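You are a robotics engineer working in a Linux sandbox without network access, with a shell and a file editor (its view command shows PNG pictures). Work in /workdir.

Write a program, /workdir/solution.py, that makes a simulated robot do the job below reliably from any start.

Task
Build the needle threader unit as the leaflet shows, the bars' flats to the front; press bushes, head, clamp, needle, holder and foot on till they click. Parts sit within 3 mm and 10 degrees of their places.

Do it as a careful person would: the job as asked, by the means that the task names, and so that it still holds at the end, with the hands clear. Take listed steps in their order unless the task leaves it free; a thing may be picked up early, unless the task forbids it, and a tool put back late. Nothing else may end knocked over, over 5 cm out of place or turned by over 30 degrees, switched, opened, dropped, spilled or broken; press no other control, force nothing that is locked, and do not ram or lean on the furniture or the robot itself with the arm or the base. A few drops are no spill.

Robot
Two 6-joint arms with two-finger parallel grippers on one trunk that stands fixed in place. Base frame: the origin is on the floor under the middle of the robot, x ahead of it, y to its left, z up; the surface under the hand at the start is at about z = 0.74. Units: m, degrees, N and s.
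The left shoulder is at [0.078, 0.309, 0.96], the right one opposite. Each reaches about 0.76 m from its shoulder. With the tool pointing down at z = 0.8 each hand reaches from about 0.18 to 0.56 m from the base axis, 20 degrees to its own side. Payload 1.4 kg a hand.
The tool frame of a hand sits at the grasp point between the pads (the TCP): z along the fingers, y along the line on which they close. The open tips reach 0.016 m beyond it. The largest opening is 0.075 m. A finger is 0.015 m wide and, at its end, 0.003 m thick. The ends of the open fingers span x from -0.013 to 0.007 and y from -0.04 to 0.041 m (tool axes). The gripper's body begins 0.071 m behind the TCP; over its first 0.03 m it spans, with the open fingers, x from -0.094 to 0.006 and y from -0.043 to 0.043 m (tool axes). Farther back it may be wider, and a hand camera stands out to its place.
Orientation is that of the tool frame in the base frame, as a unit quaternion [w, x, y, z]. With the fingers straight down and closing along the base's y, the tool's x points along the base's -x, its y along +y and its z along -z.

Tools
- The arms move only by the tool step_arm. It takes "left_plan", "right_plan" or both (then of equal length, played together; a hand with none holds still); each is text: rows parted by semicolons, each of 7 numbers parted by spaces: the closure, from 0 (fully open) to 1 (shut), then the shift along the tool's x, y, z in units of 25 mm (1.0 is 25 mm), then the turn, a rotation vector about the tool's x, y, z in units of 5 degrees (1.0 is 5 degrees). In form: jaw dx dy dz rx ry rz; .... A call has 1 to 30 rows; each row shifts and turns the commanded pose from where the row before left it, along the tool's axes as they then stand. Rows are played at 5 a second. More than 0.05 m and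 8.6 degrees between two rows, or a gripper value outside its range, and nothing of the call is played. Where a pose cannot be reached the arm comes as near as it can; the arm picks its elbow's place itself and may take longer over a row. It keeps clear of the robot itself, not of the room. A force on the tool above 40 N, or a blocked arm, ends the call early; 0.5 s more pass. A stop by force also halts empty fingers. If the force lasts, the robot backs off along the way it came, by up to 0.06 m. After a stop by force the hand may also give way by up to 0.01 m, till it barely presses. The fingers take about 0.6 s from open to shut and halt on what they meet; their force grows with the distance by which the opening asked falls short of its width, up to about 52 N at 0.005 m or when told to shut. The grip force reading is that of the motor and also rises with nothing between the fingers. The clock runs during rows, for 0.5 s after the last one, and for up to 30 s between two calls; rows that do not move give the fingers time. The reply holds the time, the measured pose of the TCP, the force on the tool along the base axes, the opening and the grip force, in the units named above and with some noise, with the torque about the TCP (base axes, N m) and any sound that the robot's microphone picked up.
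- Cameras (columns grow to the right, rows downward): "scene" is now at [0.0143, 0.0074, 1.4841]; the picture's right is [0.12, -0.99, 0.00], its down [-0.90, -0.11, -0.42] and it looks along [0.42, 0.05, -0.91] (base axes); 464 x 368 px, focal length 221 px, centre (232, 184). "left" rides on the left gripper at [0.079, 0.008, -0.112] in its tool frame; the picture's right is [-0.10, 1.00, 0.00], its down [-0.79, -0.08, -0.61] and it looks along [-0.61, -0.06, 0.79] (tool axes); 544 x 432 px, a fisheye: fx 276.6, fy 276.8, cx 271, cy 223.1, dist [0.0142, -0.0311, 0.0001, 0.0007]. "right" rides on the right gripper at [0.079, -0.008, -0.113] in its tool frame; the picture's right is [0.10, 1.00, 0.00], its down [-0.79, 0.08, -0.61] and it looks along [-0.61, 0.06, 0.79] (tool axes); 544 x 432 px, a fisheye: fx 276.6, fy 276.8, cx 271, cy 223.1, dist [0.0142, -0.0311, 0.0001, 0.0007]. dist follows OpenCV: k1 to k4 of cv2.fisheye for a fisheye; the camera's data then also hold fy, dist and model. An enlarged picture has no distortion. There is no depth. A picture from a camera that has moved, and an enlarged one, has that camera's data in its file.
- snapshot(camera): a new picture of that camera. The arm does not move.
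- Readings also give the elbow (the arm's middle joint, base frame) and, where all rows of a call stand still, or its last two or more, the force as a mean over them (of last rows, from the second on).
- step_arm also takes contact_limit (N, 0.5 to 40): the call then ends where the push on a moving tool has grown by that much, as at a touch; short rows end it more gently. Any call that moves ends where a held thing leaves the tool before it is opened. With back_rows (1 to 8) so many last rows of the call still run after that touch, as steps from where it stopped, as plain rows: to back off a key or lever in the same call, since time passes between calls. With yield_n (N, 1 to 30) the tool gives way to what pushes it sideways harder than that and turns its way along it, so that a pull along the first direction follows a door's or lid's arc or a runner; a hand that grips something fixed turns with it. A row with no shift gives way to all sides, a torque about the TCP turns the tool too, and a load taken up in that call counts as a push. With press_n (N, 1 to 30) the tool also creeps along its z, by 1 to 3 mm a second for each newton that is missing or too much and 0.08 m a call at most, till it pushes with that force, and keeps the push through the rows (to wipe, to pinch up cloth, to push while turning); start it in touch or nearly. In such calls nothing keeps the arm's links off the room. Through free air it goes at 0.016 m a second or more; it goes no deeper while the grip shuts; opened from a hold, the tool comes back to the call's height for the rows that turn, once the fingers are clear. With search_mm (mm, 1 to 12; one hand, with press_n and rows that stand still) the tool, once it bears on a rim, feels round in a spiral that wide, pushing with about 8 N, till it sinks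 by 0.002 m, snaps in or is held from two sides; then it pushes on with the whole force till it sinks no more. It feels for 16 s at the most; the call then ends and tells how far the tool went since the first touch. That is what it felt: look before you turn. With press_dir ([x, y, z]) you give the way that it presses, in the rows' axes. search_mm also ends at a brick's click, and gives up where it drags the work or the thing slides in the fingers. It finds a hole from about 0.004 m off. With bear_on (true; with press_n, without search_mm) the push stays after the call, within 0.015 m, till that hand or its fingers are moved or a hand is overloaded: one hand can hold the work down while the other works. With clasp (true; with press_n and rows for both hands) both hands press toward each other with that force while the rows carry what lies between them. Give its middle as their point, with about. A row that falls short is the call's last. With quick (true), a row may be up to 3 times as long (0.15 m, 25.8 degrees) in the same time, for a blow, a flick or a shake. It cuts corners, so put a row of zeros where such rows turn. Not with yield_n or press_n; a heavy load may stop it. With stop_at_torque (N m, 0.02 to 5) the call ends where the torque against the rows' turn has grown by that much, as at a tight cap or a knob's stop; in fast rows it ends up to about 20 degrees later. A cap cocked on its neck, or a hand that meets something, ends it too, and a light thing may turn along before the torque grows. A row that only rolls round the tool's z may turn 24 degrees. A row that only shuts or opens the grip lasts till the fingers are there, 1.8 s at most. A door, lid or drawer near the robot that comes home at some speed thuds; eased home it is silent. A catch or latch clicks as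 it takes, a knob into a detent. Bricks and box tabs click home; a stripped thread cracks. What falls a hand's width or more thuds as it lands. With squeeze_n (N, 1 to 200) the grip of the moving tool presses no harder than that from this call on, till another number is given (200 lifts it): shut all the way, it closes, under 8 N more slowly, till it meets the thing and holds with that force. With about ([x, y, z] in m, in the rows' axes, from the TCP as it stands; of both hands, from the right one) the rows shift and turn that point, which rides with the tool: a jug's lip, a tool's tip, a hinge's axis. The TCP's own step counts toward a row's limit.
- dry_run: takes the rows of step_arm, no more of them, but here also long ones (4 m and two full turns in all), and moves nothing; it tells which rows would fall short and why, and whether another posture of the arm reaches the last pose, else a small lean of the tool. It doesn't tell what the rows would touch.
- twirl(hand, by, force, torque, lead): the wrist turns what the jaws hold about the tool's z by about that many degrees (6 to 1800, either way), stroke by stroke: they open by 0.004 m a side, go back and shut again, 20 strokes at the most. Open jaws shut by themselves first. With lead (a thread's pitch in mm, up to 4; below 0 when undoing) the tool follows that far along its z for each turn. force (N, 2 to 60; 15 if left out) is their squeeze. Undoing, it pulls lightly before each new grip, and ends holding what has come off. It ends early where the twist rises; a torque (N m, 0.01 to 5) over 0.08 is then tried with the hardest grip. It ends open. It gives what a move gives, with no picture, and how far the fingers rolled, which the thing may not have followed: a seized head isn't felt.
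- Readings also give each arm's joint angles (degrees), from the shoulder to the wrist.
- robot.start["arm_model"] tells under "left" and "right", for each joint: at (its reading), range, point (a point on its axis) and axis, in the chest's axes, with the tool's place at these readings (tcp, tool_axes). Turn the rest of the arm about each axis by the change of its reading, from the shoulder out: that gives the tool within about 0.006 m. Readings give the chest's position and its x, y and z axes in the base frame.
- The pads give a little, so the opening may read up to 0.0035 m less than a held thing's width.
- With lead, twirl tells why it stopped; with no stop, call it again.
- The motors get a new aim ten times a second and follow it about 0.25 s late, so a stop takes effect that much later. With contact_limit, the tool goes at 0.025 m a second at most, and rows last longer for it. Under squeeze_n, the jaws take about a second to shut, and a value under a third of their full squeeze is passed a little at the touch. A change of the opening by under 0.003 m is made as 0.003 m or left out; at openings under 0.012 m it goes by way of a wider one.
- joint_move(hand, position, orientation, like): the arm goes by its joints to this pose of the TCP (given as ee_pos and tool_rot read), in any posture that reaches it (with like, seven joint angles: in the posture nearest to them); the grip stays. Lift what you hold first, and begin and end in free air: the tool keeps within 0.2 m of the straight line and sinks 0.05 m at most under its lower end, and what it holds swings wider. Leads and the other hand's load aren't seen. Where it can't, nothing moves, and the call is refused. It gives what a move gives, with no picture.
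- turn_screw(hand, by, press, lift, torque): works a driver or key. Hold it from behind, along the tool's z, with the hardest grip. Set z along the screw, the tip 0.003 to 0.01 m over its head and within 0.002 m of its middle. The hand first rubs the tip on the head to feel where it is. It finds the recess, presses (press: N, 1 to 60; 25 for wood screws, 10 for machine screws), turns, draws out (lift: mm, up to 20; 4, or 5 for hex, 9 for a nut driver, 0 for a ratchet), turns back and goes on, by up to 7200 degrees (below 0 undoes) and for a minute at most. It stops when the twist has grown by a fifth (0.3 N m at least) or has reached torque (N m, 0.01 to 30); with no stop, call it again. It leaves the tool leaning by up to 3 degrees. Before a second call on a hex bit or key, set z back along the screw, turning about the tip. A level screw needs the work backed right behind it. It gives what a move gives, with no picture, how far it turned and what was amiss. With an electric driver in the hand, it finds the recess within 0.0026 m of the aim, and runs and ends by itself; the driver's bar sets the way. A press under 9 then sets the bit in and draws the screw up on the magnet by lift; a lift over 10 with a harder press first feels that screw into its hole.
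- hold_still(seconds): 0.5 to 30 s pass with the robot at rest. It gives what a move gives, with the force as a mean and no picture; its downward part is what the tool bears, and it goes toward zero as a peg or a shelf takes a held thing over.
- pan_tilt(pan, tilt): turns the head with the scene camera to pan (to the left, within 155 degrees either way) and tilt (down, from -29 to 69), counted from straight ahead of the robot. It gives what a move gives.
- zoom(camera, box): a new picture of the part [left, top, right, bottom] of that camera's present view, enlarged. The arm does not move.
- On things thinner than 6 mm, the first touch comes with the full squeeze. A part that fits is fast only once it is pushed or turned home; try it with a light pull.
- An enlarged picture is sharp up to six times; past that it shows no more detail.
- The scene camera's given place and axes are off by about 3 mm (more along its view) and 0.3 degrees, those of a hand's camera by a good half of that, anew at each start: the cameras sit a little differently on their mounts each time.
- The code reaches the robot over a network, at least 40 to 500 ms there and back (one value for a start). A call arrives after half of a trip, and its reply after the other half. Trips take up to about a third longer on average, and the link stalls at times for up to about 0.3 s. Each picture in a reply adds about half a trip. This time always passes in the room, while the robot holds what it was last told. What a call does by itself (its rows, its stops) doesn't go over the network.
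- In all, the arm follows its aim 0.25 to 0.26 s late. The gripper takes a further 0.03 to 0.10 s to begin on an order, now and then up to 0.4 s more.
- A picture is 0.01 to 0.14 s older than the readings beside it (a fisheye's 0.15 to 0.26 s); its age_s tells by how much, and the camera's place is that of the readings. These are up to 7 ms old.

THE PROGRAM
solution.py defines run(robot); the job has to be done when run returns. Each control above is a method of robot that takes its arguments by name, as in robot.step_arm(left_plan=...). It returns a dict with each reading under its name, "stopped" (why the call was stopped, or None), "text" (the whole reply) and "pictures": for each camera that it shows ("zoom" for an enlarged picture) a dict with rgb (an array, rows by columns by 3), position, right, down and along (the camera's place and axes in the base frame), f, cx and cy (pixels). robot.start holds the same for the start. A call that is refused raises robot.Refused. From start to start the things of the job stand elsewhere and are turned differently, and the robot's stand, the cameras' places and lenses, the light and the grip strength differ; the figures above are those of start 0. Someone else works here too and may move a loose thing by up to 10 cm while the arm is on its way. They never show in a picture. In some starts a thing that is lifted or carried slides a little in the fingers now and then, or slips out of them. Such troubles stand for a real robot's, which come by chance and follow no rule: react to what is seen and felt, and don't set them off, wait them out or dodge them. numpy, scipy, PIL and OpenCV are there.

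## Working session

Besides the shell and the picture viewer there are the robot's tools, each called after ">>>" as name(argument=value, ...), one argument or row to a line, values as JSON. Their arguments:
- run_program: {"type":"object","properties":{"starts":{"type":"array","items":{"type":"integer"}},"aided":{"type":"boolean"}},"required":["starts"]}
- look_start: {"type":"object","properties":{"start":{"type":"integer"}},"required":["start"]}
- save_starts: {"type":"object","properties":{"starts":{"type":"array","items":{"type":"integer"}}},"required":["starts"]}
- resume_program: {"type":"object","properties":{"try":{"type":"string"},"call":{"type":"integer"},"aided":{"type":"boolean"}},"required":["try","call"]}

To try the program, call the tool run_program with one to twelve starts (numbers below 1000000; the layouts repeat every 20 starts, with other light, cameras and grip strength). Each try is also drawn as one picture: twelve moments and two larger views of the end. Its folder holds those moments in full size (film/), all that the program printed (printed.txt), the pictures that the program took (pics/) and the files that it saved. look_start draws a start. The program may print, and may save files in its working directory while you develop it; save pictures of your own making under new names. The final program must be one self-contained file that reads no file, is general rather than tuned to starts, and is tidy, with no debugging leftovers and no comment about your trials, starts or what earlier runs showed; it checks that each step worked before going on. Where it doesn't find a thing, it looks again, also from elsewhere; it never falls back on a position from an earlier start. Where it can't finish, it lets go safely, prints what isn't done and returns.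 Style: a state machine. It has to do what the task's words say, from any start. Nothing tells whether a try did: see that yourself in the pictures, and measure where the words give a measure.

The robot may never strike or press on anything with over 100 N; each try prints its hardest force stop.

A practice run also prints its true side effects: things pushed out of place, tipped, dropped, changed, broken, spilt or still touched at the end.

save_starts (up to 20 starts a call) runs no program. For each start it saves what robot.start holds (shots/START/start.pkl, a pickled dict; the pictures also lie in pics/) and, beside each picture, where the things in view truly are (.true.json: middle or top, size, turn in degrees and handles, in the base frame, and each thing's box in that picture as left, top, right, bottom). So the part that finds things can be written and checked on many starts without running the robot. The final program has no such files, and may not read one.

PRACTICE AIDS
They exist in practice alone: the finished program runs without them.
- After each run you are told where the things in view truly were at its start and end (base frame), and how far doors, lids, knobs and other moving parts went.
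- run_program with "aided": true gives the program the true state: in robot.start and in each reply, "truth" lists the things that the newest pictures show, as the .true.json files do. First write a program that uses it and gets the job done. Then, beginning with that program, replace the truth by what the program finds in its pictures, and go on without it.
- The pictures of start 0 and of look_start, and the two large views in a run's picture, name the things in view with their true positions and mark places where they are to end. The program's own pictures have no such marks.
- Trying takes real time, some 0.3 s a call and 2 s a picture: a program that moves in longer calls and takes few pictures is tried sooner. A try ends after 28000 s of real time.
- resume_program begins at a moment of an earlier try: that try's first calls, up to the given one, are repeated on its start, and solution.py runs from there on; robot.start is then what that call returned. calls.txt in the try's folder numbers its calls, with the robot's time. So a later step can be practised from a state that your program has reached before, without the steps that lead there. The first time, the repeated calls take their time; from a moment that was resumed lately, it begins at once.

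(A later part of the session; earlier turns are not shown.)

```bash
cd /workdir; cat src/s6*.py
```

```text
# ---------------------------------------------------------------- the bench: where things are, and finding them

def resting_poses(part):
    """The poses in which the part can lie on a level surface at height zero."""
    hulls = [ConvexHull(solid.points) for solid in part.shape.solids if solid.planes is not None or isinstance(solid, Wire)]
    centre = np.average([h.points.mean(0) for h in hulls], axis=0, weights=[h.volume for h in hulls])
    points = part.shape.points - centre
    poses = []
    for down in ConvexHull(points).equations[:, :3]:
        axes = levelling(-down)
        rocked = unit(np.c_[circle(0, 0, 0.12, 16), -np.ones(16)]) @ axes
        stable = (points @ rocked.T).max(0).min() > (points @ down).max() - 0.005
        if stable and all(abs(down[2] + T[2, 2]) > 0.2 if part.yaws is None else -down @ T[2, :3] < 0.9 for T in poses):
            poses.append(pose(-axes @ centre * [1, 1, 0] - UP * (part.shape.points @ axes[2]).min(), axes))
    return poses


def settled(part, T):
    """The pose in which the part comes to rest when it is let go at T, touching a level surface."""
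    up = min((rest[2, :3] for rest in resting_poses(part)), key=lambda up: abs(tilt(T) - np.arccos(up[2].clip(-1, 1)) / DEG) if part.yaws is None else -up @ T[2, :3])
    if part.yaws is None:
        up = np.r_[unit(T[2, :2]) * np.linalg.norm(up[:2]), up[2]]
    rest = pose(T[:3, 3], levelling(T[:3, :3] @ up) @ T[:3, :3])
    return raised(rest, carry(T, part.shape.points)[:, 2].min() - carry(rest, part.shape.points)[:, 2].min())


def levelling(direction):
    """The least turn that makes this direction point up."""
    axis = np.cross(direction, UP)
    return turn((unit(axis) if np.linalg.norm(axis) > 1e-6 else np.eye(3)[1]) * np.arccos(np.clip(direction[2], -1, 1)))


def upright(T):
    """The pose with its lean taken out."""
    return pose(T[:3, 3], levelling(T[:3, 2]) @ T[:3, :3])


def tilt(T):
    """The angle, in degrees, between the pose's z and the vertical."""
    return np.arccos(np.clip(T[2, 2], -1, 1)) / DEG


class Bench:
    """The board with its stands, the frame and the parts."""

    def __init__(self, robot):
        self.robot = robot
        shapes = make_shapes()
        self.board = Body('board', np.eye(4), None, shapes['mat'], weight=0.3)
        self.stands, self.frame, self.room = (Body(name, np.eye(4), self.board, shapes[name]) for name in ('stands', 'frame', 'room'))
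        self.plate = Body('plate', np.eye(4), None, Shape(box(-120, 163, -420, 420, 835, 869)))
        self.parts = make_parts()
        for part in self.parts:
            part.shape = shapes['bush' if 'bush' in part.name else part.name.replace(' ', '_')]
            if part.home:
                part.put(self.board, pose(part.home))
        self.named = {body.name: body for body in self.parts + [self.frame]}
        self.frame.seat = np.eye(4)
        self.rods = [self.named[name] for name in ('presser bar', 'needle bar', 'shaft')]

    def things(self, but=None):
        return [self.board, self.stands, self.frame] + [part for part in self.parts if part.known and part is not but]

    def obstacles(self, but=None):
        return self.things(but)[1:] + [self.room, self.plate]

    def seat_place(self, part, height=0.0):
        """Where the part's origin is when it is so high over its seat, as its carrier now stands."""
        carrier = self.named[part.onto]
        return carry(carrier.world() @ inverse(carrier.seat), part.seat[:3, 3] + height * UP)

    def push_fit_under(self, part):
        """The fitted push fit that the work on this part is likeliest to pull out."""
        return min((other for other in self.parts if other.press and other.done), key=lambda other: np.linalg.norm((other.seat - part.seat)[:2, 3]))

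    def off_board(self, places):
        """How far outside the board's outline the places are; below zero on it."""
        x, y, _ = carry(inverse(self.board.local), places).T
        return np.maximum(np.abs(x + 25) - 150, np.abs(y) - 310)

    # the head's camera

    def view(self, camera=None, box=None):
        if box is None:
            picture = self.robot.snapshot(camera='scene')['pictures']['scene']
        else:
            picture = self.robot.zoom(camera='scene', box=box)['pictures']['zoom']
        return View(picture, camera or Body('head', camera_pose(picture)))

    def face(self, place):
        self.robot.pan_tilt(pan=np.arctan2(place[1], place[0]) / DEG, tilt=min(np.arctan2(730, np.hypot(*place[:2])) / DEG, 68))

    def close_up(self, whole, place, width):
        return self.view(whole.camera, whole.box_round(place, width, 0.79))

    def guess_board(self, view):
        """A rough pose of the board from the green patch that is most like it."""
        red, green, blue = cv2.GaussianBlur(view.image, (0, 0), 1).transpose(2, 0, 1)
        guesses = []
        for limit in np.linspace(-0.04, 0.1, 8):
            count, labels, stats, _ = cv2.connectedComponentsWithStats(((green - red > limit * (green + red)) & (green > 1.1 * blue)).astype(np.uint8))
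            for k in np.flatnonzero(stats[1:, cv2.CC_STAT_AREA] > 1500) + 1:
                points = view.on_level(np.argwhere(labels == k)[:, ::-1] + 0.5, BOARD_HEIGHT)[:, :2].astype(np.float32)
                yaw = ((cv2.minAreaRect(points)[2] + 45) % 90 - 45) * DEG
                (near, right), (far, left) = np.percentile(points @ about(2, yaw)[:2, :2], [0.2, 99.8], axis=0)
                misfit = abs(left - right - 606) + max(far - near - 290, 0.3 * (290 - far + near))
                guesses.append((misfit, pose(about(2, yaw) @ [far - 118, (left + right) / 2, BOARD_HEIGHT], about(2, yaw))))
        return min(guesses, key=lambda guess: guess[0], default=(np.inf, None))

    def find_board(self):
        for pan, tilt in ((0, 60), (25, 58), (-25, 58), (0, 45)):
            self.robot.pan_tilt(pan=pan, tilt=tilt)
            whole = self.view()
            misfit, guess = self.guess_board(whole)
            if misfit < 80:
                self.board.local, self.board.cov = guess, spread([12, 12, 2], [0.2, 0.2, 2])
                fit = Fit([self.close_up(whole, guess[:3, 3], 170)], self.things(), self.things() + [self.plate], [self.board])
                fit.search([8, 4, 2])
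                fit.refine([2, 1.5, 1, 1])
                if fit.support([self.stands, self.frame])[0] > 0.2:
                    self.board.local = upright(self.board.local)
                    return True
        return False

    # loose parts

    def scale(self, view):
        """Pixels to the mm on the bench, in the middle of the picture."""
        return view.focal[0] / np.linalg.norm(view.on_level(view.size / 2, BOARD_HEIGHT) - view.world()[:3, 3])

    def contrast(self, view):
        """A map, from 0 to 1, of how much each pixel stands out from its surroundings."""
        if 'contrast' not in view.maps:
            smooth = cv2.GaussianBlur(view.rgb, (0, 0), 0.8)
            change = np.log(smooth + 15.0) - np.log(cv2.medianBlur(smooth, min(2 * int(23 * self.scale(view)) + 1, 255)) + 15.0)
            light = change.mean(2)
            view.maps['contrast'] = np.clip(np.maximum(np.abs(light) / 0.3, np.linalg.norm(change - light[..., None], axis=2) / 0.16) - 0.5, 0, 1)
        return view.maps['contrast']

    def strangers(self, view, others):
        """Pixels at which something lies that the model does not explain, the most marked first."""
        scale, known = self.scale(view), view.cover(others + self.things()[1:] + [self.plate], 4)
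        for solid in self.board.shape.solids[0], self.room.shape.solids[1]:
            for ring in solid.points.reshape(2, -1, 3):
                cv2.polylines(known, [view.project(carry(self.board.local, ring)).astype(np.int32)], True, 1, 3)
        marked = cv2.GaussianBlur(self.contrast(view) * (1 - known), (0, 0), 4 * scale)
        rows, columns = np.nonzero((marked > 0.1) & (marked == cv2.dilate(marked, np.ones((int(14 * scale) | 1,) * 2))))
        return np.c_[columns, rows][np.argsort(-marked[rows, columns])] + 0.5

    def match(self, part, view, place, radius, others):
        """Lays the part, within radius of the place, in the resting pose that fits the picture best; gives how well."""
        around = others + [body for body in self.things(part) if body is self.board or body.shape.reaches(body.world(), place, 110)]
        part.parent, part.cov = None, spread(1.5, 6)
        grid = np.mgrid[-1:1:17j, -1:1:17j, 0:1].reshape(3, -1).T * radius
        width = max(round(np.ptp(view.project(place + grid[:2]), axis=0).max()), 2)
        trials = []
        for rest, floor in product(resting_poses(part), (0.2, TABLE)):
            middle, level = carry(rest, sum(part.shape.bounds) / 2), self.board.local[2, 3] + floor
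            spot = view.on_level(view.project(place), level + middle[2])
            possible = self.off_board(spot + grid) > 4 if floor == TABLE else self.off_board(spot + grid) < 4
            for yaw in range(0, 1 if part.yaws is None and abs(rest[2, 2]) > 0.99 else 360, 15) if possible.any() else ():
                part.local = pose(spot, about(2, yaw * DEG)) @ pose(-middle) @ rest
                found = view.samples([part], [part] + around)
                if len(found['owner']) > 8:
                    pixels, normals, _ = view.linearise(found['points'], found['along'], [], [])
                    shifts = view.project(spot + grid[possible]) - view.project(spot)
                    u, v = np.clip(pixels + shifts[:, None], 0, view.size - 1).astype(int).transpose(2, 0, 1)
                    scores = view.closeness(width)[View.bins(normals), v, u] @ found['weight'] / (found['weight'].sum() + 10)
                    trials.append((scores.max(), pose(grid[possible][scores.argmax()]) @ part.local))
        results = [(0, part.local)]
        for _, part.local in sorted(trials, key=lambda trial: -trial[0])[:6]:
            part.cov = lying_spread(part.local, radius / 8, 6)
            fit = Fit([view], [part], [part] + around, [part])
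            fit.refine([width, width / 2 + 0.5, 1.5, 1])
            fit.resample()
            share, count = fit.support([part])
            filled = np.average(self.contrast(view), weights=view.cover([part]) + 1e-9)
            results.append((share * count / (count + 15) * min(filled / 0.4, 1), part.local))
        quality, part.local = max(results, key=lambda result: result[0])
        return quality

    def patches(self):
        """Places round which enlarged pictures cover the board and the table near it."""
        return carry(self.board.local, [(x, y, 0) for x in (-110, 100) for y in (-235, 0, 235)])

    def overview(self, others):
        """Pictures of all patches from the head."""
        self.face(self.board.local[:3, 3])
        whole = self.view()
        whole.camera.cov = spread(6, 0.4)
        views = [self.close_up(whole, place, 110) for place in self.patches()]
        fit = Fit(views, self.things(), self.things() + others + [self.plate], [whole.camera])
        fit.search([10, 6, 3])
        fit.refine([2, 1.5, 1, 1])
        return views

    def scan(self, part, views, others):
        """The poses at which the pictures may show the loose part, the likeliest first."""
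        finds = []
        for view in views:
            pixels = [pixel for pixel in self.strangers(view, others) if view.contains(pixel, 12) and ('bush' not in part.name or bronze(view, pixel))]
            places = [view.on_level(pixel, BOARD_HEIGHT + 4) for pixel in pixels]
            for place in [place for place in places if self.off_board(place) < 110 and carry(inverse(self.board.local), place)[0] < 190][:10]:
                finds.append((self.match(part, view, place, 9, others) + 0.08 * (tilt(part.local) < 10), part.local))
        places = [place for quality, place in sorted(finds, key=lambda find: -find[0]) if quality > 0.25]
        return [place for k, place in enumerate(places) if all(np.linalg.norm(place[:3, 3] - better[:3, 3]) > 22 for better in places[:k])]


def lying_spread(T, shift, degrees):
    """The covariance, in its own axes, of a pose that is only free to slide and swivel on a level surface."""
    back = block_diag(T[:3, :3].T, T[:3, :3].T)
    return back @ spread([shift, shift, 0.3], [1.5, 1.5, degrees]) @ back.T


def bronze(view, pixel):
    red, green, blue = cv2.getRectSubPix(view.image, (15, 15), tuple(pixel)).transpose(2, 0, 1)
    return np.mean((red > 1.12 * green) & (green > 1.45 * blue)) > 0.25
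```

```bash
cd /workdir; cat src/s7*.py
```

```text
# ---------------------------------------------------------------- planning grips and routes

LANDING_LEANS = range(-32, 46, 4)
LYING = 12      # the cost of leaving a part lying

def grip_pose(part, yaw, lean):
    """The tool's pose, in the part's axes, for a grip from that direction."""
    axes = tool_axes(yaw, lean)
    place = part.grip - axes @ [5.4 - 4.2 * max(0, 1 - lean / 30), 0, 15.5]
    place[2] = part.grip[2] - min(axes[2] @ [x, 0, 15.5] for x in (-3.6, 6.2))
    return pose(place, axes)


class Space:
    """The room that the things on the bench leave to a hand; where it is tight, less is spared and more grips are tried."""

    def __init__(self, bodies, tight=False):
        self.bodies, self.tight = bodies, tight
        self.frames = [inverse(body.world()) for body in self.bodies]
        self.yaws = range(-180, 180, 4 if tight else 15)

    def clear(self, place, radius):
        return all(body.shape.distance(carry(back, [place]), radius) >= radius for body, back in zip(self.bodies, self.frames) if body.name != 'room')

    def room(self, hand, T, opening, limit, held=None):
        """The least room round the hand at pose T; the palm is given some more than the fingers."""
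        pieces = [(finger.shape, T @ pose((0, sign * opening / 2, 0)), 0) for finger, sign in zip(hand.fingers, (1, -1))]
        pieces += [(hand.tool.shape, T, -2 if self.tight else 9)] + ([(held.shape, T @ held.local, 0)] if held else [])
        return min(body.shape.gap(shape, back @ place, limit + extra) - extra
                   for shape, place, extra in pieces for body, back in zip(self.bodies, self.frames))

    def hidden(self, eye, place):
        """The share of the surroundings of a place that is hidden from the eye."""
        points = place + np.c_[circle(0, 0, 8, 8), np.ones(8)]
        return np.any([body.shape.hides(carry(back, points), carry(back, eye)) for body, back in zip(self.bodies, self.frames)], axis=0).mean()

    def route(self, hand, goal, opening, held=None):
        """Joint angles to pass on a free way to the goal, or None."""
        ends = hand.tool.local, goal
        last = hand.errors.joints_for(goal)
        if last is None:
            return None
        rooms = [min(self.room(hand, T, opening, 25, held) - 1.5, 16) for T in ends]
        widening = [0.05, 0.05, 0] if self.tight else [0.2, 0.2, 0.04]

        def free(path):
            for start, end in zip([hand.q] + path, path):
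                for q in np.linspace(start, end, int(np.abs(end - start).max() / (1.5 * DEG)) + 2)[1:]:
                    T = hand.errors.true_pose(q)
                    need = min(22, *(room + np.linalg.norm((T[:3, 3] - E[:3, 3]) * widening) for room, E in zip(rooms, ends)))
                    if self.room(hand, T, opening, need + 1, held) < need:
                        return False
            return True

        def over(T, height, inward):
            place = T[:3, 3] + unit(np.r_[60 - T[0, 3], 300 * hand.side - T[1, 3], 0]) * inward
            for lean in (0, 12, 24, 36, -12, -24):
                via = pose((*place[:2], max(height, place[2])), turn(np.cross(unit(T[:3, 3] - [60, 300 * hand.side, 0]), UP) * lean * DEG) @ T[:3, :3])
                if hand.margin(via) > 3:
                    return [hand.errors.joints_for(via)]
            return []

        if free([last]):
            return [last]
        for height in np.arange(min(T[2, 3] for T in ends) + 35, 1150, 35):
            for inward in (0, 60):
                first, second = (over(T, height, inward) if inward or height > T[2, 3] + 10 else [] for T in ends)
                for path in (first, second, first + second):
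                    if path and free(path + [last]):
                        return path + [last]
        return None


class Station:
    """A grip on a part at one end of its journey, with what speaks against it."""

    def __init__(self, hand, part, place, grip, rise, fitting=False):
        self.hand, self.part, self.place, self.grip, self.rise, self.fitting = hand, part, place, grip, rise, fitting
        self.tool, self.gate, self.cost, self.checked = place @ grip, rise - 12, np.inf, False
        self.width = self.opening = self.way_out = self.stand_off = None
        if hand.margin(self.tool) < 0:
            return
        q, high = (hand.errors.joints_for(T) for T in (self.tool, raised(self.tool, rise)))
        margin = min(joint_margin(q), joint_margin(high))
        if margin > 3:
            strain = -(part.press + 3) * jacobian(hand.side, q)[2] / STIFFNESS * bool(fitting and part.press)
            stretch = np.exp((45 * DEG - min(q[2], high[2])) / (12 * DEG))
            if joint_margin(q + strain) > 2:
                self.cost = (4 * np.exp(-(margin - 3) / 7) + (10 if fitting else 2) * stretch + ((q[4] - np.pi / 2) / DEG / 50) ** 2 + (q[5] / DEG / 80) ** 2
                             + np.sum((strain[3:] / (12 * DEG)) ** 2) + np.linalg.norm(self.tool[:2, 3] - [60, 300 * hand.side]) / 400
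                             + sum(1.5 for T in part.failures if np.abs(step_between(T, self.tool) / np.repeat([15, 7 * DEG], 3)).max() < 1))

    def fits(self, gap):
        """Whether fingers that have closed to this gap may hold the part."""
        return (self.part.width - 3.5 if tilt(self.place) < 15 else self.part.width / 2) < gap < self.width + 1.5

    def backed(self, T, distance=None):
        return pose(self.way_out * (distance or self.stand_off)) @ T

    def slack(self):
        """The error with which the fingers may close: along them, across them and upward."""
        across = self.tool[:3, 1]
        return np.column_stack([1.2 * np.cross(across, UP), 0.7 * across, UP * (2 if self.part.lift > 20 else 0.6)])

    def find_way_out(self, space):
        """Chooses the fingers' opening and the shortest straight way that takes them clear of the part; gives its cost."""
        hand, whole = self.hand, Space(space.bodies + [Body('part', self.place, None, self.part.shape)], space.tight)
        ways = [way for angle in (0, 25, -25, 50) for way in [self.tool[:3, :3] @ about(1, -angle * DEG) @ -UP] if way[2] > 0.15]
        for play in (14, 10, 7):
            self.opening = max(self.width + play, 13)
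            if space.room(hand, self.tool, self.opening + 2, 1) < 0.6:
                continue
            for self.stand_off in (35, 50, 65, 80):
                for self.way_out in ways:
                    end = self.backed(self.tool)
                    if hand.margin(end) > 3 and whole.room(hand, end, self.opening, 13) > 12 and all(
                            space.room(hand, self.backed(self.tool, d), self.opening + 2 + min(d / 10, 3), 4) > min(0.6 + d / 15, 3)
                            for d in np.arange(4, self.stand_off, 6)):
                        return (14 - play) / 3 + self.stand_off / 60
        return np.inf

    def check(self, space):
        """Adds what the neighbours have against it: the fingers' play and the camera's view."""
        self.checked, hand = True, self.hand
        self.width = self.part.width if abs(self.grip[2, 1]) < 0.5 else np.ptp(self.part.shape.points @ self.grip[:3, 1])
        heights = np.r_[np.arange(0, self.rise, 6), self.rise]
        if any(space.room(hand, raised(self.tool, h), self.width, 2) < 0.6 + min(h / 10, 1) for h in heights):
            self.cost = np.inf
        else:
            self.cost += self.find_way_out(space) + 4 * sum(space.hidden(carry(T, hand.mount[:3, 3]), carry(T @ inverse(self.grip), self.part.grip))
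                                                            for T in (raised(self.tool, self.rise), self.tool))


def cheapest(pairs, space):
    """Yields the possible pairs of stations, given as (extra cost, pick, place), the best first."""
    while pairs := [pair for pair in pairs if pair[1].cost + pair[2].cost < np.inf]:
        best = _, pick, place = min(pairs, key=lambda pair: pair[0] + pair[1].cost + pair[2].cost)
        if pick.checked and place.checked:
            pairs.remove(best)
            yield pick, place
        else:
            (place if pick.checked else pick).check(space)


def plan_transfer(bench, hands, part, space, start):
    """The best pair of stations for taking the upright part from start to its seat, or None."""
    seat, pairs = bench.frame.world() @ part.seat, []
    for hand in hands:
        for lean in (0, 4, 8, 12, 16, 20, 25, 30, 35, 40, 45, 50):
            picks = [Station(hand, part, start, grip_pose(part, yaw, lean), part.lift) for yaw in part.yaws or space.yaws]
            places = [Station(hand, part, seat, grip_pose(part, yaw, lean), part.gate + 12, True) for yaw in part.yaws or range(-180, 180, 15)]
            combined = zip(picks, places) if part.yaws else ((a, b) for a in picks if a.cost < np.inf for b in places)
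            pairs += [(((lean - 25) / 18) ** 2, a, b) for a, b in combined]
    return next(cheapest(pairs, space), None)


def loose_grips(part, start, space):
    """Grips on a part in any resting pose, in its axes, each with how far it is off the middle; the fingers close along the floor."""
    if tilt(start) < 15:
        return [(0, grip_pose(part, yaw, lean)) for yaw in part.yaws or space.yaws for lean in (0, 10, 20, 30, 40, 50)]
    heading, floor = np.arctan2(start[1, 2], start[0, 2]) / DEG, carry(start, part.shape.points)[:, 2].min()
    grips = []
    for yaw in range(-180, 180, 15) if tilt(start) > 165 else heading + np.arange(0, 360, 90):
        for lean, ahead, above in product(range(-32, 46, 7), *([(0, 3, 6), (2, 5)] if space.tight else [(0,), (2,)])):
            axes = tool_axes(yaw, lean)
            middle = part.grip + 2.4 * UP if abs(start[:3, 2] @ axes[:, 1]) < 0.5 else sum(part.shape.bounds) / 2
            tool = pose(carry(start, middle) - axes @ [1.3, 0, 11] + np.cross(axes[:, 1], UP) * ahead, axes)
            lowest = carry(tool, [(-3.6, 0, 15.5), (6.2, 0, 15.5)])[:, 2].min()
            grips.append((ahead + above, inverse(start) @ raised(tool, max(floor + above - lowest, 0))))
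    return grips


def landing_cost(grip, lean):
    """What speaks against letting go of a part with the hand leaning so: it should come to stand, or else to lie."""
    angle = tilt(tool_axes(0, lean) @ grip[:3, :3].T)
    return angle / 5 if angle < 16 else LYING + abs(angle - 78) / 8 if 45 < angle < 120 else np.inf


def relay_picks(bench, hands, part, space, start, limit=np.inf):
    """Yields the stations for picking up a part that is to be set down again, the most promising first."""
    picks = []
    for off, grip in loose_grips(part, start, space):
        cost = min(landing_cost(grip, lean) for lean in LANDING_LEANS)
        picks += [(cost + off / 2, pick, pick) for hand in hands if cost < limit for pick in [Station(hand, part, start, grip, part.lift)]]
    return (pick for pick, _ in cheapest(picks, space))


def plan_relay(bench, hands, part, space, start):
    """The best pair of stations for setting the part down on the board, more upright or handier than it is, or None."""
    radius = 15 + np.ptp(part.shape.points[:, :2], axis=0).max() / 2
    spots = [spot for spot in carry(bench.board.local, np.mgrid[-155:101:25, -275:276:25, 0:1].reshape(3, -1).T + 0.2 * UP) if space.clear(spot + 6 * UP, radius)]
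    for pick in islice(relay_picks(bench, hands, part, space, start), 6):
        hand, grip, pairs = pick.hand, pick.grip, []
        handy = np.array([330, 150 * hand.side, BOARD_HEIGHT])
        for spot in sorted(spots, key=lambda spot: np.linalg.norm(spot - handy))[:60:4]:
            bearing = np.arctan2(spot[1] - 300 * hand.side, spot[0] - 60) / DEG
            for yaw in bearing + np.array([0, -50, 50, -95, 95]):
                for lean in sorted(LANDING_LEANS, key=lambda lean: landing_cost(grip, lean))[:4]:
                    place = pose(spot, tool_axes(yaw, lean) @ grip[:3, :3].T)
                    place = raised(place, spot[2] - carry(place, part.shape.points)[:, 2].min())
                    pairs.append((landing_cost(grip, lean) + np.linalg.norm(spot - handy) / 100, pick, Station(hand, part, place, grip, 20)))
        tried = []
        for _, place in cheapest(pairs, space):
            rest = settled(part, place.place)
            if all(np.abs(rest - other)[:3, 3].max() > 30 or rest[:3, 2] @ other[:3, 2] < 0.9 for other in tried):
                if plan_transfer(bench, hands, part, space, rest) if tilt(rest) < 15 else any(relay_picks(bench, hands, part, space, rest, LYING)):
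                    return pick, place
                tried.append(rest)
            if len(tried) > 4:
                break
    return None


def plan_move(bench, hands, part):
    """The stations for the part's next move: to its seat if that can be, and with room to spare if that can be."""
    start = part.world()
    for space in Space(bench.obstacles(part)), Space(bench.obstacles(part), tight=True):
        stations = tilt(start) < 15 and plan_transfer(bench, hands, part, space, start) or plan_relay(bench, hands, part, space, start)
        if stations:
            return stations
    return None
```

```bash
cd /workdir; cat src/s8*.py
```

```text
# ---------------------------------------------------------------- the job

HOVER = 4.5     # how far over its gate a part is lined up
TRIES = 12      # plans and searches for one part
MISSES = 5      # attempts at a seat with one grip
TROUBLES = 25   # interrupted states in all


class Job:
    """The state machine. Each state is a method that gives the next one."""

    def __init__(self, robot):
        self.robot, self.bench = robot, Bench(robot)
        self.hands = [Hand(robot, 'left'), Hand(robot, 'right')]
        self.hand = self.part = self.pick = self.place = self.grip = self.hold = None
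        self.tries = self.misses = self.releases = self.troubles = self.width = 0
        self.vacant, self.silent = [], []

    def run(self, state=None):
        state = state or self.survey
        while state:
            try:
                state = state()
            except (Interrupted, self.robot.Refused) as trouble:
                print(f'{state.__name__} was cut short: {trouble}')
                self.troubles += 1
                state = self.report if self.troubles > TROUBLES else state if state in (self.survey, self.finish) else self.recover

    # seeing

    def held(self, hand):
        return next((part for part in self.bench.parts if part.parent is hand.tool), None)

    def holding(self):
        """Whether the fingers' gap still suits the part; on the needle they may read as shut."""
        return self.hand.gap > self.width / 2 - 0.4

    def observe(self, hand, box, free, but):
        """Fits the hand's pose, and those of the free parts, to a new picture; gives None where the bench does not bear the fit out."""
        view = hand.view(box)
        hand.tool.cov = hand.errors.predict(hand.q)
        bodies = [body for body in self.bench.things(but) if view.takes_in(body)] or [self.bench.board]
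        rods = [body for body in self.bench.rods if body.done and body in bodies]
        for body in rods:
            body.local, body.cov = body.seat, spread([0.2, 0.2, 0.05], [0.35, 0.35, 2])
        fit = Fit([view], bodies, bodies + hand.screens + [self.bench.plate], [hand.tool, *free])
        fit.solve(rods)
        support, count = fit.support([body for body in bodies if body is not self.part and body.weight > 0.2])
        if support < 0.28 and count > 150:
            for body, prior in zip(fit.free, fit.priors):
                body.local = prior
            return None
        hand.errors.correct(hand.q, hand.tool.local, fit.cov[:6, :6])
        for k, part in enumerate(free, 1):
            part.cov = fit.cov[6 * k:6 * k + 6, 6 * k:6 * k + 6]
        return fit

    def look(self, hand, places=None, size=130, free=(), but=None):
        """Corrects the poses by a picture: a whole one, or one enlarged round some places."""
        for _ in range(3):
            if fit := self.observe(hand, None if places is None else hand.lens.box_round(places, size), free, but):
                return fit
            hand.errors.doubt()
            if places is not None:
                self.observe(hand, None, (), but)
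        raise Interrupted('the pictures do not show the bench where it should be')

    def see_part(self):
        """Looks at the part that is to be picked up; tells whether it is there."""
        part, loose = self.part, self.part.parent is None
        if loose:
            part.cov = part.cov + lying_spread(part.local, 0.5, 2)
        fit = self.look(self.hand, carry(part.world(), part.grip), 160, [part] if loose else [])
        if loose and tilt(part.local) < 15:
            part.local = upright(part.local)
        return fit.support([part])[0] > part.proof * (1.5 if loose else 1)

    def landmark(self):
        """A place beside the held part's goal that is rich in edges."""
        return carry(self.bench.frame.world(), (0, 5, 96)) if self.place.fitting else self.spot()

    def see_held(self, whole=False):
        """Looks at the held part and its goal, and notices if it has slid in the fingers; gives how well it shows."""
        hand, part = self.hand, self.part
        part.local, part.cov = self.hold
        fit = self.look(hand, None if whole else [part.world()[:3, 3] + 8 * UP, self.landmark()], free=[part])
        steady, other = part.local, Fit(fit.views, [part], fit.obstacles, [part])
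        part.local, part.cov = self.hold[0], self.hold[1] + sliding_spread(steady)
        sliding = Fit(fit.views, [part], fit.obstacles, [part])
        sliding.solve()
        slid, step = part.local, step_between(steady, part.local)
        gained = sliding.support([part], step)
        part.local = steady
        lost = other.support([part], step)
        if gained[0] > lost[0] + 0.1 + 3 / (min(gained[1], lost[1]) + 1):
            part.local, self.hold = slid, (slid, sliding.cov + spread(0.3, 0.6))
            return sliding.support([part])[0]
        return other.support([part])[0]

    def viewpoints(self, hand):
        x, y, _ = self.bench.board.local[:3, 3]
        return [pose((min(x - 70, 380), y + across * hand.side, BOARD_HEIGHT + height), tool_axes(yaw * hand.side, 15))
                for across, height, yaw in ((110, 240, -20), (170, 200, 10))]

    def sweep(self):
        """Yields sets of pictures of the bench, each with what screens them: from the head first, then from the hands."""
        yield self.bench.overview([]), []
        for hand in self.hands:
            for goal in self.viewpoints(hand):
                self.go(hand, goal)
                whole = self.look(hand).views[0]
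                yield [hand.view(whole.box_round(place, 220)) for place in self.bench.patches() if whole.contains(whole.project(place))], hand.screens
            self.park(hand)

    def unvisited(self, T):
        return all(np.linalg.norm(T[:3, 3] - place) > 10 for place in self.vacant)

    # moving

    def go(self, hand, goal, opening=None):
        """Moves the hand round the things to the goal; the fingers take a new opening at the end that has more room for that."""
        held = self.held(hand)
        spaces = [Space(self.bench.obstacles(held), tight) for tight in (False, True)]
        if opening:
            here, there = (min(spaces[1].room(hand, T, gap, 8) for gap in np.linspace(hand.gap, opening, 5)) for T in (hand.tool.local, goal))
            if here >= there:
                opening = hand.open_to(opening)
        path = next(filter(None, (space.route(hand, goal, hand.gap, held) for space in spaces)), None)
        if path is None:
            raise Interrupted('there is no free way')
        hand.travel(path)
        if opening:
            hand.open_to(opening)

    def park(self, hand):
        if np.abs(hand.q - hand.rest).max() > 10 * DEG:
            self.go(hand, hand.errors.true_pose(hand.rest))

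    def spot(self, height=0.0):
        """Where the part's origin is when it is so high over its goal."""
        return self.bench.seat_place(self.part, height) if self.place.fitting else self.place.place[:3, 3] + height * UP

    def target(self, height):
        """The tool's pose that holds the part so high over its goal."""
        return pose(self.spot(height), (self.place.tool @ inverse(self.grip))[:3, :3]) @ inverse(self.part.local)

    def depth(self):
        """How far the part is over its goal."""
        return self.part.world()[2, 3] - self.spot()[2]

    def stations_below(self):
        """Those of the two stations at or over which the part is."""
        return [station for station in (self.pick, self.place) if np.linalg.norm((self.part.world() - station.place)[:2, 3]) < 12]

    def coax(self, height):
        """Lowers the part by the shoulder alone, and stirs it where it bears on a rim; tells whether it got below that height."""
        hand, base = self.hand, self.hand.q
        rate = -hand.miss(hand.tool.local, self.part.local[:3, 3])[1][2, 1]
        turns = hand.lead(np.ones(6), base)[1] + np.array([-0.5, *(self.depth() - height + np.array([0, 2.5, 5]))]) / rate
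        for first, last in zip(turns, turns[1:]):
            if self.depth() > height:
                hand.play([base + np.eye(6)[1] * angle for angle in np.linspace(first, last, 4)])
        for radius in (0.5, 1.2, 2):
            if self.depth() > height:
                hand.wiggle(radius)
        return self.depth() <= height

    # states: finding the next part

    def survey(self):
        """Finds the board, and tunes each hand to it."""
        for hand in self.hands:
            hand.jump(hand.rest)
        if not self.bench.find_board():
            return self.report
        for hand in self.hands:
            hand.calibrate()
            for goal in self.viewpoints(hand):
                self.go(hand, goal)
                self.look(hand)
            self.park(hand)
        return self.choose

    def choose(self):
        self.part = next((part for part in self.bench.parts if not part.done), None)
        self.tries, self.releases, self.vacant, self.hand = 0, 0, [], None
        for hand in self.hands:
            hand.clicks = 0
        return self.finish if self.part is None else self.plan if self.part.known else self.search

    def search(self):
        """Takes the part to be on its stand, unless that was seen empty; else looks the bench over for it."""
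        part, board = self.part, self.bench.board
        self.tries += 1
        if self.tries > TRIES:
            return self.finish
        if part.home and self.unvisited(board.local @ pose(part.home)):
            part.put(board, pose(part.home))
            return self.plan
        twins = [other for other in self.bench.parts if other.shape is part.shape and not other.done]
        for twin in twins:
            twin.parent, twin.known = None, False
        for hand in self.hands:
            self.park(hand)
        for views, screens in self.sweep():
            for twin, place in zip(twins, filter(self.unvisited, self.bench.scan(part, views, screens))):
                twin.put(None, place)
            if part.known:
                return self.plan
        self.tries, self.vacant = self.tries + 3, []
        return self.search

    def plan(self):
        part = self.part
        self.tries += 1
        if self.tries > TRIES:
            return self.finish
        stations = plan_move(self.bench, self.hands, part)
        if stations is None:
            return self.miss_part
        self.pick, self.place = stations
        if part.parent is self.bench.named[part.onto]:
            self.pick = self.place
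            part.local = part.local if part.yaws else pose(part.local[:3, 3])
        self.hand, self.misses = self.pick.hand, 0
        return self.approach

    def miss_part(self):
        """The part is not to be had where it was taken to be."""
        self.vacant.append(self.part.world()[:3, 3])
        return self.search

    # states: picking it up

    def approach(self):
        hand, part = self.hand, self.part
        self.park(self.hands[hand is self.hands[0]])
        hand.jump(hand.q)
        self.go(hand, self.pick.backed(part.world() @ self.pick.grip), self.pick.opening)
        self.look(hand, but=part if part.parent is None else None)
        return self.identify if part.parent is None else self.grasp if self.see_part() else self.miss_part

    def identify(self):
        """A close look at a loose part, which may be gone, or lie otherwise than it seemed from afar."""
        part, planned = self.part, self.part.local
        middle = carry(planned, sum(part.shape.bounds) / 2)
        view = self.look(self.hand, middle, 180, but=part).views[0]
        if self.bench.match(part, view, middle, 14, self.hand.screens) < 1.5 * part.proof:
            part.put(None, planned)
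            return self.miss_part
        found = part.local
        if not part.yaws and found[:3, 2] @ planned[:3, 2] > 0.9:
            found = pose(found[:3, 3], turn(np.cross(planned[:3, 2], found[:3, 2])) @ planned[:3, :3])
        part.put(None, found)
        if not self.see_part():
            return self.miss_part
        change = step_between(planned, part.local) / np.repeat([2, 8 * DEG], 3)
        return self.grasp if np.abs(change).max() < 1 + self.tries / 4 else self.plan

    def grasp(self):
        hand, part, pick = self.hand, self.part, self.pick
        point, near = carry(inverse(pick.grip), part.grip), pick.backed(part.world() @ pick.grip, 14)
        hand.slide(near)
        hand.settle(near, point, 2 * np.eye(3), 4)
        hand.slide(part.world() @ pick.grip, 3)
        for attempt in range(3):
            off = hand.settle(part.world() @ pick.grip, point, pick.slack() * (1 if attempt else 1.4), 2.5 if part.yaws else 8)
            if attempt and off < 2:
                break
            if not self.see_part():
                raise Interrupted(f'the {part.name} is not between the fingers')
        hand.grip(part.squeeze)
        if not pick.fits(hand.gap):
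            raise Interrupted(f'the fingers closed to {hand.gap:.1f} mm')
        if part.parent is None:
            part.cov = part.cov + lying_spread(part.local, 0.7, 2)
        self.look(hand, carry(part.world(), part.grip), 160, [part])
        part.attach(hand.tool, part.cov + spread(0.2, 0.5))
        self.grip, self.hold, self.width = pick.grip, (part.local, part.cov), hand.gap
        return self.insert if pick is self.place and self.releases % 3 else self.lift

    def lift(self):
        """Raises the part clear of its stand or its seat."""
        rise = max([8] + [station.place[2, 3] + station.rise + 3 - self.part.world()[2, 3] for station in self.stations_below()])
        self.hand.slide(raised(self.hand.tool.local, rise), 4, free=False)
        return self.carry

    # states: fitting it, or setting it down

    def carry(self):
        hand = self.hand
        self.go(hand, self.target(self.place.gate + 14))
        shown = max(self.see_held(whole=True), self.see_held())
        return self.align if self.holding() and (hand.gap > 0.2 or shown > 0.1) else self.search

    def align(self):
        """Brings the part to a few mm short of the gate, on the arc along which the shoulder alone will lower it."""
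        hand, part = self.hand, self.part
        for attempt in range(4):
            goal, point = self.target(self.place.gate), part.local[:3, 3]
            way = unit(hand.miss(goal, point)[1][:3, 1])
            goal = pose(-HOVER * way) @ goal
            if attempt == 0:
                hand.slide(pose(-way) @ goal, 3)
            if hand.settle(goal, point, 0.5 * np.eye(3) + 1.6 * np.outer(way, way), 2.5 if part.yaws else 30) < 2 and attempt:
                break
            self.see_held()
        return self.engage

    def pressed(self):
        return self.place.fitting and self.part.press

    def engage(self):
        if self.coax(self.place.gate - 2.5):
            return self.insert
        return self.press if self.pressed() and self.depth() < self.place.gate - 1.2 else self.back_off

    def insert(self):
        while self.depth() > 0.8:
            before = self.depth()
            self.hand.slide(self.target(max(before - 15, -1)), 3, free=False)
            if before - self.depth() < min(4, before / 3):
                if self.depth() < 3.5:
                    break
                if not self.coax(self.depth() - 2):
                    return self.press if self.pressed() else self.release if self.depth() < self.place.gate - 8 else self.back_off
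        return self.press if self.pressed() else self.release

    def press(self):
        """Pushes straight down, harder by steps. The click often comes only as the fingers open."""
        hand, part = self.hand, self.part
        base, push = hand.q, part.press + min(2 * (self.misses + self.releases), 4)
        try:
            for shares in (0.25, 0.25, 0.5, 0.5), (0.65, 0.75, 0.75, 0.75, 0.5), (0.7, 0.85, 1, 1, 1, 1, 0.75, 0.5):
                if hand.clicks <= 0:
                    hand.play([base + hand.pushing(part.local[:3, 3], share * push) for share in shares])
            hand.play([(hand.aim + hand.q) / 2, hand.q, hand.q])
        except Interrupted as stop:
            print(f'the push on the {part.name} ended: {stop}')
        if hand.clicks <= 0:
            self.see_held()
        return self.release if hand.clicks > 0 or self.depth() < min(3, part.gate - 2) else self.back_off

    def back_off(self):
        """Starts the fitting afresh; after too many misses the part goes back, to be gripped anew."""
        self.misses += 1
        if self.misses == MISSES:
            self.part.failures += [self.pick.tool, self.place.tool]
            self.pick, self.place = self.place, self.pick
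        return self.lift if self.misses < 2 * MISSES else self.release

    def release(self):
        hand, part = self.hand, self.part
        hand.open_to(self.place.opening)
        if self.place.fitting:
            self.releases += 1
            part.put(None, pose(self.spot(), upright(part.world())[:3, :3]))
            part.attach(self.bench.named[part.onto], spread([0.3, 0.3, 2], [1, 1, 3]))
        else:
            part.put(None, settled(part, part.world()))
        hand.slide(self.place.backed(hand.tool.local))
        return self.check if self.place.fitting else self.search if part.home and self.misses >= MISSES else self.plan

    def check(self):
        """A push fit has to have clicked, and any other part to be seen at its seat."""
        hand, part = self.hand, self.part
        seated, top = part.local, carry(part.world(), (0, 0, part.shape.bounds[1][2]))
        for height in (0, 0, part.gate / 2):
            part.local, part.cov = stepped(seated, np.r_[height * UP, 0, 0, 0]), spread([0.3, 0.3, 2 + height / 1.5], [1, 1, 3])
            seen = self.look(hand, [top + height * UP, self.landmark()], 130, [part]).support([part])[0] > part.proof
            if seen:
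                break
        offset = step_between(seated, part.local)
        down = seen and offset[2] < (5 if part.faint else 2.5)
        if part.press and hand.clicks <= 0 and down and self.releases > 4:
            self.silent.append(part.name)
        elif not (hand.clicks > 0 if part.press else down):
            return self.plan if seen else self.search
        part.local, part.done, part.weight = stepped(seated, offset * [0, 0, 0, 0, 0, 1]), True, 0.15 if part.faint else 1
        if hand.clicks < 0:
            self.bench.push_fit_under(part).done = False
        return self.choose

    # states: troubles and the end

    def recover(self):
        """Works out from the fingers where an interrupted step has left the part."""
        hand, part = self.hand, self.part
        if hand is None:
            return self.search
        hand.wait(0.5)
        if part.parent is hand.tool:
            if self.holding():
                return self.back_off
            if self.place in self.stations_below() and self.depth() < self.place.gate:
                return self.release
            part.parent, part.known = None, False
        part.failures.append(self.pick.tool)
        for station in {self.pick, self.place}:
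            if np.linalg.norm((hand.tool.local - station.tool)[:3, 3]) < 30:
                hand.open_to(station.opening)
                hand.slide(station.backed(hand.tool.local))
        return self.plan if part.known else self.search

    def finish(self):
        for hand in self.hands:
            self.park(hand)
        return self.report

    def report(self):
        missing = [part.name for part in self.bench.parts if not part.done]
        if self.silent:
            print('In place, but not heard to click: ' + ', '.join(self.silent))
        print('Not done: ' + ', '.join(missing) if missing else 'All parts are fitted.')


def sliding_spread(held):
    """The covariance, in its own axes, of a part that may slide and swivel between the pads; held is its pose in the tool's axes."""
    back = held[:3, :3].T
    shift = np.block([[back, back @ np.cross(np.eye(3), held[:3, 3] - [0, 0, 10]).T], [np.zeros((3, 3)), back]])
    return shift @ spread([2, 0.1, 2], [0.3, 4, 0.3]) @ shift.T + spread([0, 0, 3.5], 0)


def run(robot):
    Job(robot).run()
```

```bash
cd /workdir; cat dev/harness.py; cat dev/ed.py; cat dev/summ.py; cat dev/sl.py; cat dev/ov.py
```

```text
import sys,os,traceback,copy
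sys.path.insert(0,'/workdir/dev')
import ld
from ld import *
class Spy:
    def __init__(s,robot,n=0): s.r=robot; s.n=n; s.t=robot.start['time']; s.start=robot.start; s.Refused=robot.Refused; s.truth={}
    def __getattr__(s,name):
        f=getattr(s.r,name)
        def call(**k):
            s.n+=1; r=f(**k); s.t=r.get('time',s.t)
            tx=r.get('text','')
            if r.get('truth'): s.truth=r['truth']
            if 'left_ft_torque' in r: s.last=r
            extra=[l for l in tx.split('\n') if not l.startswith(('time','left_','right_','chest','head pan'))] if name in('step_arm','hold_still','joint_move') else []
            ex=' | '.join(extra).strip()
            if r.get('stopped') or any(w in tx.lower() for w in ('click','thud','sound','heard','slip','left the')): log('   !!',name,r.get('stopped'),ex[:300])
            RAW.write(f'{s.n} {name} {str(k)[-160:]}\n   {ex[:300]}\n')
            return r
        return call
class P(pickle.Pickler):
    def persistent_id(s,o): return 'robot' if isinstance(o,Spy) else 'none' if isinstance(o,Shape) or (isinstance(o,np.ndarray) and o.size>100000) else None
class U(pickle.Unpickler):
    def persistent_load(s,i): return SPY if i=='robot' else None
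    def find_class(s,m,n): return getattr(ld,n) if m=='ld' else super().find_class(m,n)
def log(*a): print(f'{SPY.n:4d} {SPY.t:6.1f}',*a,file=OUT,flush=True)
def deg(s): return np.asarray(s)/np.repeat([1,DEG],3)
NAMES={'shaft':'threader shaft','lever':'threader lever','rear bush':'bronze bush','front bush':'bronze bush','head':'threader head','clamp':'needle clamp','needle':'machine needle','holder':'foot holder','foot':'zigzag foot','frame':'head frame'}
SAID={}
def truth(job):
    T=SPY.truth; SPY.truth={}
    if isinstance(T,dict): T=[t for v in T.values() for t in (v if isinstance(v,list) else [v])]
    for p in [job.bench.frame]+job.bench.parts:
        c=[t for t in T if t['name']==NAMES.get(p.name,p.name)]
        if not c or not getattr(p,'known',True): continue
        W=p.world(); m=carry(W,(p.shape.bounds[0]+p.shape.bounds[1])/2)
        t=min(c,key=lambda t:np.linalg.norm(np.array(t['centre'])*1000-m)); e=np.array(t['centre'])*1000-m
        if p is job.bench.frame and (SPY.n>20 or 'off' in SAID): SAID.setdefault('off',e)
        if 'off' not in SAID: return
        e=e-SAID['off']
        far=np.linalg.norm(e)>3.5 and len(c)>=1+('bush' in p.name) and np.linalg.norm(e-SAID.get(p.name,0))>2
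        if far: SAID[p.name]=e
        if p is job.part or far: log('      MOVED' if far else '      true',p.name,e.round(1),'yaw %.0f/%.0f tilt %s/%.0f'%(t['yaw']+90,np.degrees(np.arctan2(W[1,0],W[0,0])),t.get('tilt'),np.degrees(np.arccos(min(W[2,2],1)))),np.array(t['centre'])*1000 if far else '')
def upgrade(job):
    b=job.bench; nb=Bench(SPY)
    fresh=Job(type('R',(),dict(start=pickle.load(open('/workdir/shots/0/start.pkl','rb')))))
    for old,new in zip([job,b]+job.hands,[fresh,nb]+fresh.hands):
        for k,v in vars(new).items(): vars(old).setdefault(k,v)
    for p,n in zip(b.parts,nb.parts):
        for k,v in vars(n).items():
            if k not in('local','parent','cov','known','done','weight') and (k not in vars(p) or k in('home','seat','onto','gate','grip','width','yaws','lift','press','shape','squeeze','proof')): setattr(p,k,v)
        if p.done and p.parent is b.frame and p.onto!='frame':
            p.attach(b.named[p.onto],p.cov); p.weight=0.15 if 'spring' in p.name else 1
    for k in('board','stands','frame','room','plate'): getattr(b,k).shape=getattr(nb,k).shape
    for p in b.parts:
        if p.cov is None and p.parent is b.board: p.put(b.board,p.local) if p.known else None
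    b.frame.seat=np.eye(4); b.rods=[b.named[r.name] for r in nb.rods]
    for h in job.hands:
        for f,sg in zip(h.fingers,(1,-1)): f.shape=finger_shape(sg)
        h.tool.shape=palm_shape(h.side); h.screens[2].shape=Shape(h.tool.shape.solids[0])
def main(robot,resume=None,stop=None,verbose=True,patch=None):
    global SPY,OUT,RAW
    OUT=open('log.txt','w'); RAW=open('raw.txt','w'); SPY=Spy(robot); os.makedirs('ov',exist_ok=True); os.makedirs('ck',exist_ok=True)
    open('cat.py','w').write(ld.SRC)
    solve=Fit.solve
    def solve2(f,loose=()):
        t0=time.time(); pre=[(b.local,b.cov) for b in f.free+list(loose)]; solve(f,loose)
        v=f.views[0]; inn=[(b.name[:9],deg(step_between(p,b.local)).round(1).tolist()[(3 if b in loose else 0):]) for b,(p,c) in zip(f.free,pre)]
        job=JOB[0]; sp=''
        if job.part is not None and job.part in f.bodies: sp='part %.2f/%d'%f.support([job.part])
        if len(f.bodies)==1: log('      alt',sp,inn[0][1]); return
        log('   fit','W' if v.dist is not None else 'Z','all %.2f/%d'%f.support(f.bodies),sp,*[f'{n} {x}' for n,x in inn])
        truth(job)
        Image.fromarray(overlay(v,f.bodies,f.obstacles,dot=0.7)).save(f'ov/{SPY.n:04d}.jpg',quality=88)
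    Fit.solve=solve2
    ose=Hand.settle
    def se(h,goal,point,*a):
        e=deg(h.miss(goal,point)[0]); n=SPY.n; r=ose(h,goal,point,*a); log('   settle',e.round(1),'%d ->'%(SPY.n-n),deg(h.miss(goal,point)[0]).round(1)); return r
    Hand.settle=se
    onu=Hand.nudge
    def nu(h,c):
        q=h.q; onu(h,c); log('      nudge',c/DEG,(h.q-q)/DEG)
    Hand.nudge=nu
    owi=Hand.wiggle
    def wi(h,r):
        d=JOB[0].depth(); T=h.tool.local; owi(h,r); log('   wiggle',r,'depth %.1f -> %.1f'%(d,JOB[0].depth()),h.tool.local[:3,3]-T[:3,3],'F',h.force)
    Hand.wiggle=wi
    osl=Hand.slide
    def sl(h,goal,*a,**k):
        d=np.linalg.norm(goal[:3,3]-h.tool.local[:3,3]); osl(h,goal,*a,**k); log('   slide %.0f'%d,'miss',deg(h.miss(goal,np.zeros(3))[0]),'F',h.force,'gap %.1f'%h.gap)
    Hand.slide=sl
    opl=Hand.play; DATA=open('plays.pkl','wb')
    def pl(h,aims,**k):
        a0,q0,t0=h.aim.copy(),h.q.copy(),SPY.t
        try:
            opl(h,aims,**k)
            if NOW[0] in('press','engage') and sys._getframe(1).f_code.co_name!='wiggle':
                j=JOB[0]; W=j.part.world(); log('     push depth %.1f'%j.depth(),'xy',(W[:3,3]-j.bench.seat_place(j.part))[:2].round(1),'tilt',(W[:2,2]/DEG).round(1),'M',np.array(SPY.last[h.name+'_ft_torque']),'F',h.force)
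        finally: pickle.dump(dict(side=h.side,a0=a0,q0=q0,aims=np.array(aims),q=h.q.copy(),t0=t0,t=SPY.t,state=NOW[0],by=sys._getframe(1).f_code.co_name,F=h.force,n=SPY.n),DATA); DATA.flush()
    Hand.play=pl
    if resume:
        job,state,n=U(open(resume,'rb')).load(); SPY.n=n; upgrade(job)
    else: job,state=Job(SPY),'survey'
    JOB[:]=[job]
    class Stop(BaseException): pass
    names=[n for n in Job.__dict__ if n in STATES]
    for nm in names:
        def wrap(nm,old):
            def f(j):
                if nm in CHECK: OUT.write(f'# real {time.time()-T0:.0f}\n'); P(open(f'ck/{SPY.n:04d}_{nm}_{(j.part.name if j.part else "").replace(" ","_")}.pkl','wb')).dump((j,nm,SPY.n))
                if stop and stop(j,nm): raise Stop()
                info=''; NOW[0]=nm
                if nm=='approach':
                    g=lambda T:(round(np.degrees(np.arctan2(-T[0,1],T[1,1]))),round(np.degrees(np.arccos(-T[2,2]))))
                    info=f'{j.hand.name} {g(j.pick.tool)} {g(j.place.tool)} at {j.part.world()[:3,3].round()}'
                elif nm in('lift','carry','align','engage','insert','press','release','back_off'):
                    W=inverse(j.bench.frame.world())@j.part.world()
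                    info=f'gap {j.hand.gap:.1f} off {W[:3,3]-j.part.seat[:3,3]} tilt {W[:2,2]/DEG} yaw {np.degrees(np.arctan2(W[1,0],W[0,0])):.1f}'
                    if nm in('lift','align'): info+=f' hold {deg(step_between(inverse(j.pick.grip),j.part.local))}'
                log(nm.upper(),j.part.name if j.part else '',info)
                try: return old(j)
                except (Interrupted,SPY.Refused) as e: log('   TROUBLE',e); raise
            f.__name__=nm
            return f
        setattr(Job,nm,wrap(nm,getattr(Job,nm)))
    if patch: patch(job)
    try: job.run(getattr(job,state))
    except Stop: log('stopped by harness')
    except Exception: log(traceback.format_exc()); print(traceback.format_exc()[-600:])
T0=time.time(); JOB=[]; NOW=['']
STATES='survey choose search plan approach grasp lift carry align engage insert press release check recover finish report identify miss_part back_off'.split()
CHECK=('choose','plan','grasp','carry','align','press','search','recover')
def sub(f,a,b):
    f=f if '/' in f else __import__('glob').glob(f'/workdir/src/{f}*.py')[0]
    s=open(f).read(); assert s.count(a)==1,(f,s.count(a),a); open(f,'w').write(s.replace(a,b))
#!/usr/bin/env python3
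# one line per part: hand, calls, nudges, states of note, true error at align and after release
import sys,re,glob
short=len(sys.argv)>2
for f in sorted(glob.glob(f'/workdir/runs/{sys.argv[1]}*/log.txt')):
    rows=[]; cur=None; state=''; real=''
    for l in open(f):
        if l.startswith('# real'): real=l.split()[-1]
        m=re.match(r' *(\d+) +[\d.]+ +(.*)',l)
        if not m:
            if 'Error' in l and cur: cur['notes'].append(l.strip()[:60])
            continue
        n,t=int(m.group(1)),m.group(2); w=t.split()[0]
        if w=='CHOOSE' or cur is None: cur=dict(n=n,name='-',hand='',nud=0,notes=[],tr='',end=n,low=1); rows.append(cur)
        cur['end']=n
        if w.isupper() and w not in('MOVED','TROUBLE','LOST'): state=w
        if w=='APPROACH':
            g=re.match(r'APPROACH (.*) (left|right) \((\S+), (\S+)\) \((\S+), (\S+)\)',t); cur['name']=g.group(1); cur['hand']+=f'{g.group(2)[0]}{g.group(3)}>{g.group(5)}/{g.group(6)} '
        elif w=='nudge': cur['nud']+=1
        elif w in('BACK_OFF','RECOVER','MISS_PART','LOST') or w=='SEARCH' and len(rows)>2: cur['notes'].append(f'{w.lower()}@{n}')
        elif w=='TROUBLE': cur['notes'].append('T:'+t[8:50])
        elif w=='fit' and float(t.split()[3].split('/')[0])<0.3 and n>25: cur['notes'].append(f'low@{n}')
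        elif w=='RELEASE': cur['rel']=cur.get('rel',0)+1; cur['notes']+=[f'rel@{n}']*(cur['rel']>1)
        elif w=='wiggle': cur['notes'].append('w')
        elif w=='!!' and 'heard' in t: cur['notes'].append('<'+t.split('heard:')[1].split('|')[0].strip()[:14]+'>')
        elif w=='!!' and 'out of reach' in t: cur['notes'].append(f'OOR@{n}')
        elif w in('true','MOVED') and state in('CARRY','ALIGN') and cur['name'] in t: cur['tr']=re.sub(r' +',' ',re.search(r'\[.*?\]',t).group(0))
    print(f.split('/')[3],'calls',rows[-1]['end'],'real',real)
    for r in rows[1:]:
        plain=[x for x in r['notes'] if x not in('w','<snap>')]
        if not short or plain or r['end']-r['n']>75: print(f"  {r['n']:4d} {r['name'][:12]:12s} {r['hand']} c{r['end']-r['n']} n{r['nud']} {'' if short else r['tr']} {' '.join(r['notes'])}"[:260])
#!/usr/bin/env python3
# short log: sl.py run [from call] [to call] [pattern to drop]
import sys,re,glob
f=glob.glob(f'/workdir/runs/{sys.argv[1]}*/log.txt')[0]; a=int(sys.argv[2]) if len(sys.argv)>2 else 0; b=int(sys.argv[3]) if len(sys.argv)>3 else 9999
drop=sys.argv[4] if len(sys.argv)>4 else None; n=0
for l in open(f):
    m=re.match(r' *(\d+) +[\d.]+ ',l)
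    if m: n=int(m.group(1))
    if a<=n<=b and not (drop and re.search(drop,l)):
        l=re.sub(r'sig \[[^]]*\] ','',l); l=re.sub(r'\S+ joints allow[^|]*\| ','',l); l=re.sub(r' +',' ',l.replace(', ',' ').replace('[ ','[')); print(l.strip()[:210])
#!/usr/bin/env python3
# ov.py run cols n1 n2 ...   (r prefix: raw picture)
import sys,glob,cv2,numpy as np
d=glob.glob(f'/workdir/runs/{sys.argv[1]}*')[0]; cols=int(sys.argv[2]); ims=[]
for n in sys.argv[3:]:
    f=sorted(glob.glob(d+'/ov/*.jpg'),key=lambda p:abs(int(p[-8:-4])-int(n)))[0]
    im=cv2.imread(f)[::-1,::-1].copy(); cv2.putText(im,f[-8:-4],(3,16),0,0.55,(255,0,255),2); ims.append(im)
H=max(i.shape[0] for i in ims);W=max(i.shape[1] for i in ims)
M=np.zeros((H*((len(ims)+cols-1)//cols),W*cols,3),np.uint8)
for k,i in enumerate(ims): M[(k//cols)*H:(k//cols)*H+i.shape[0],(k%cols)*W:(k%cols)*W+i.shape[1]]=i
cv2.imwrite('/tmp/a.png',M)
```

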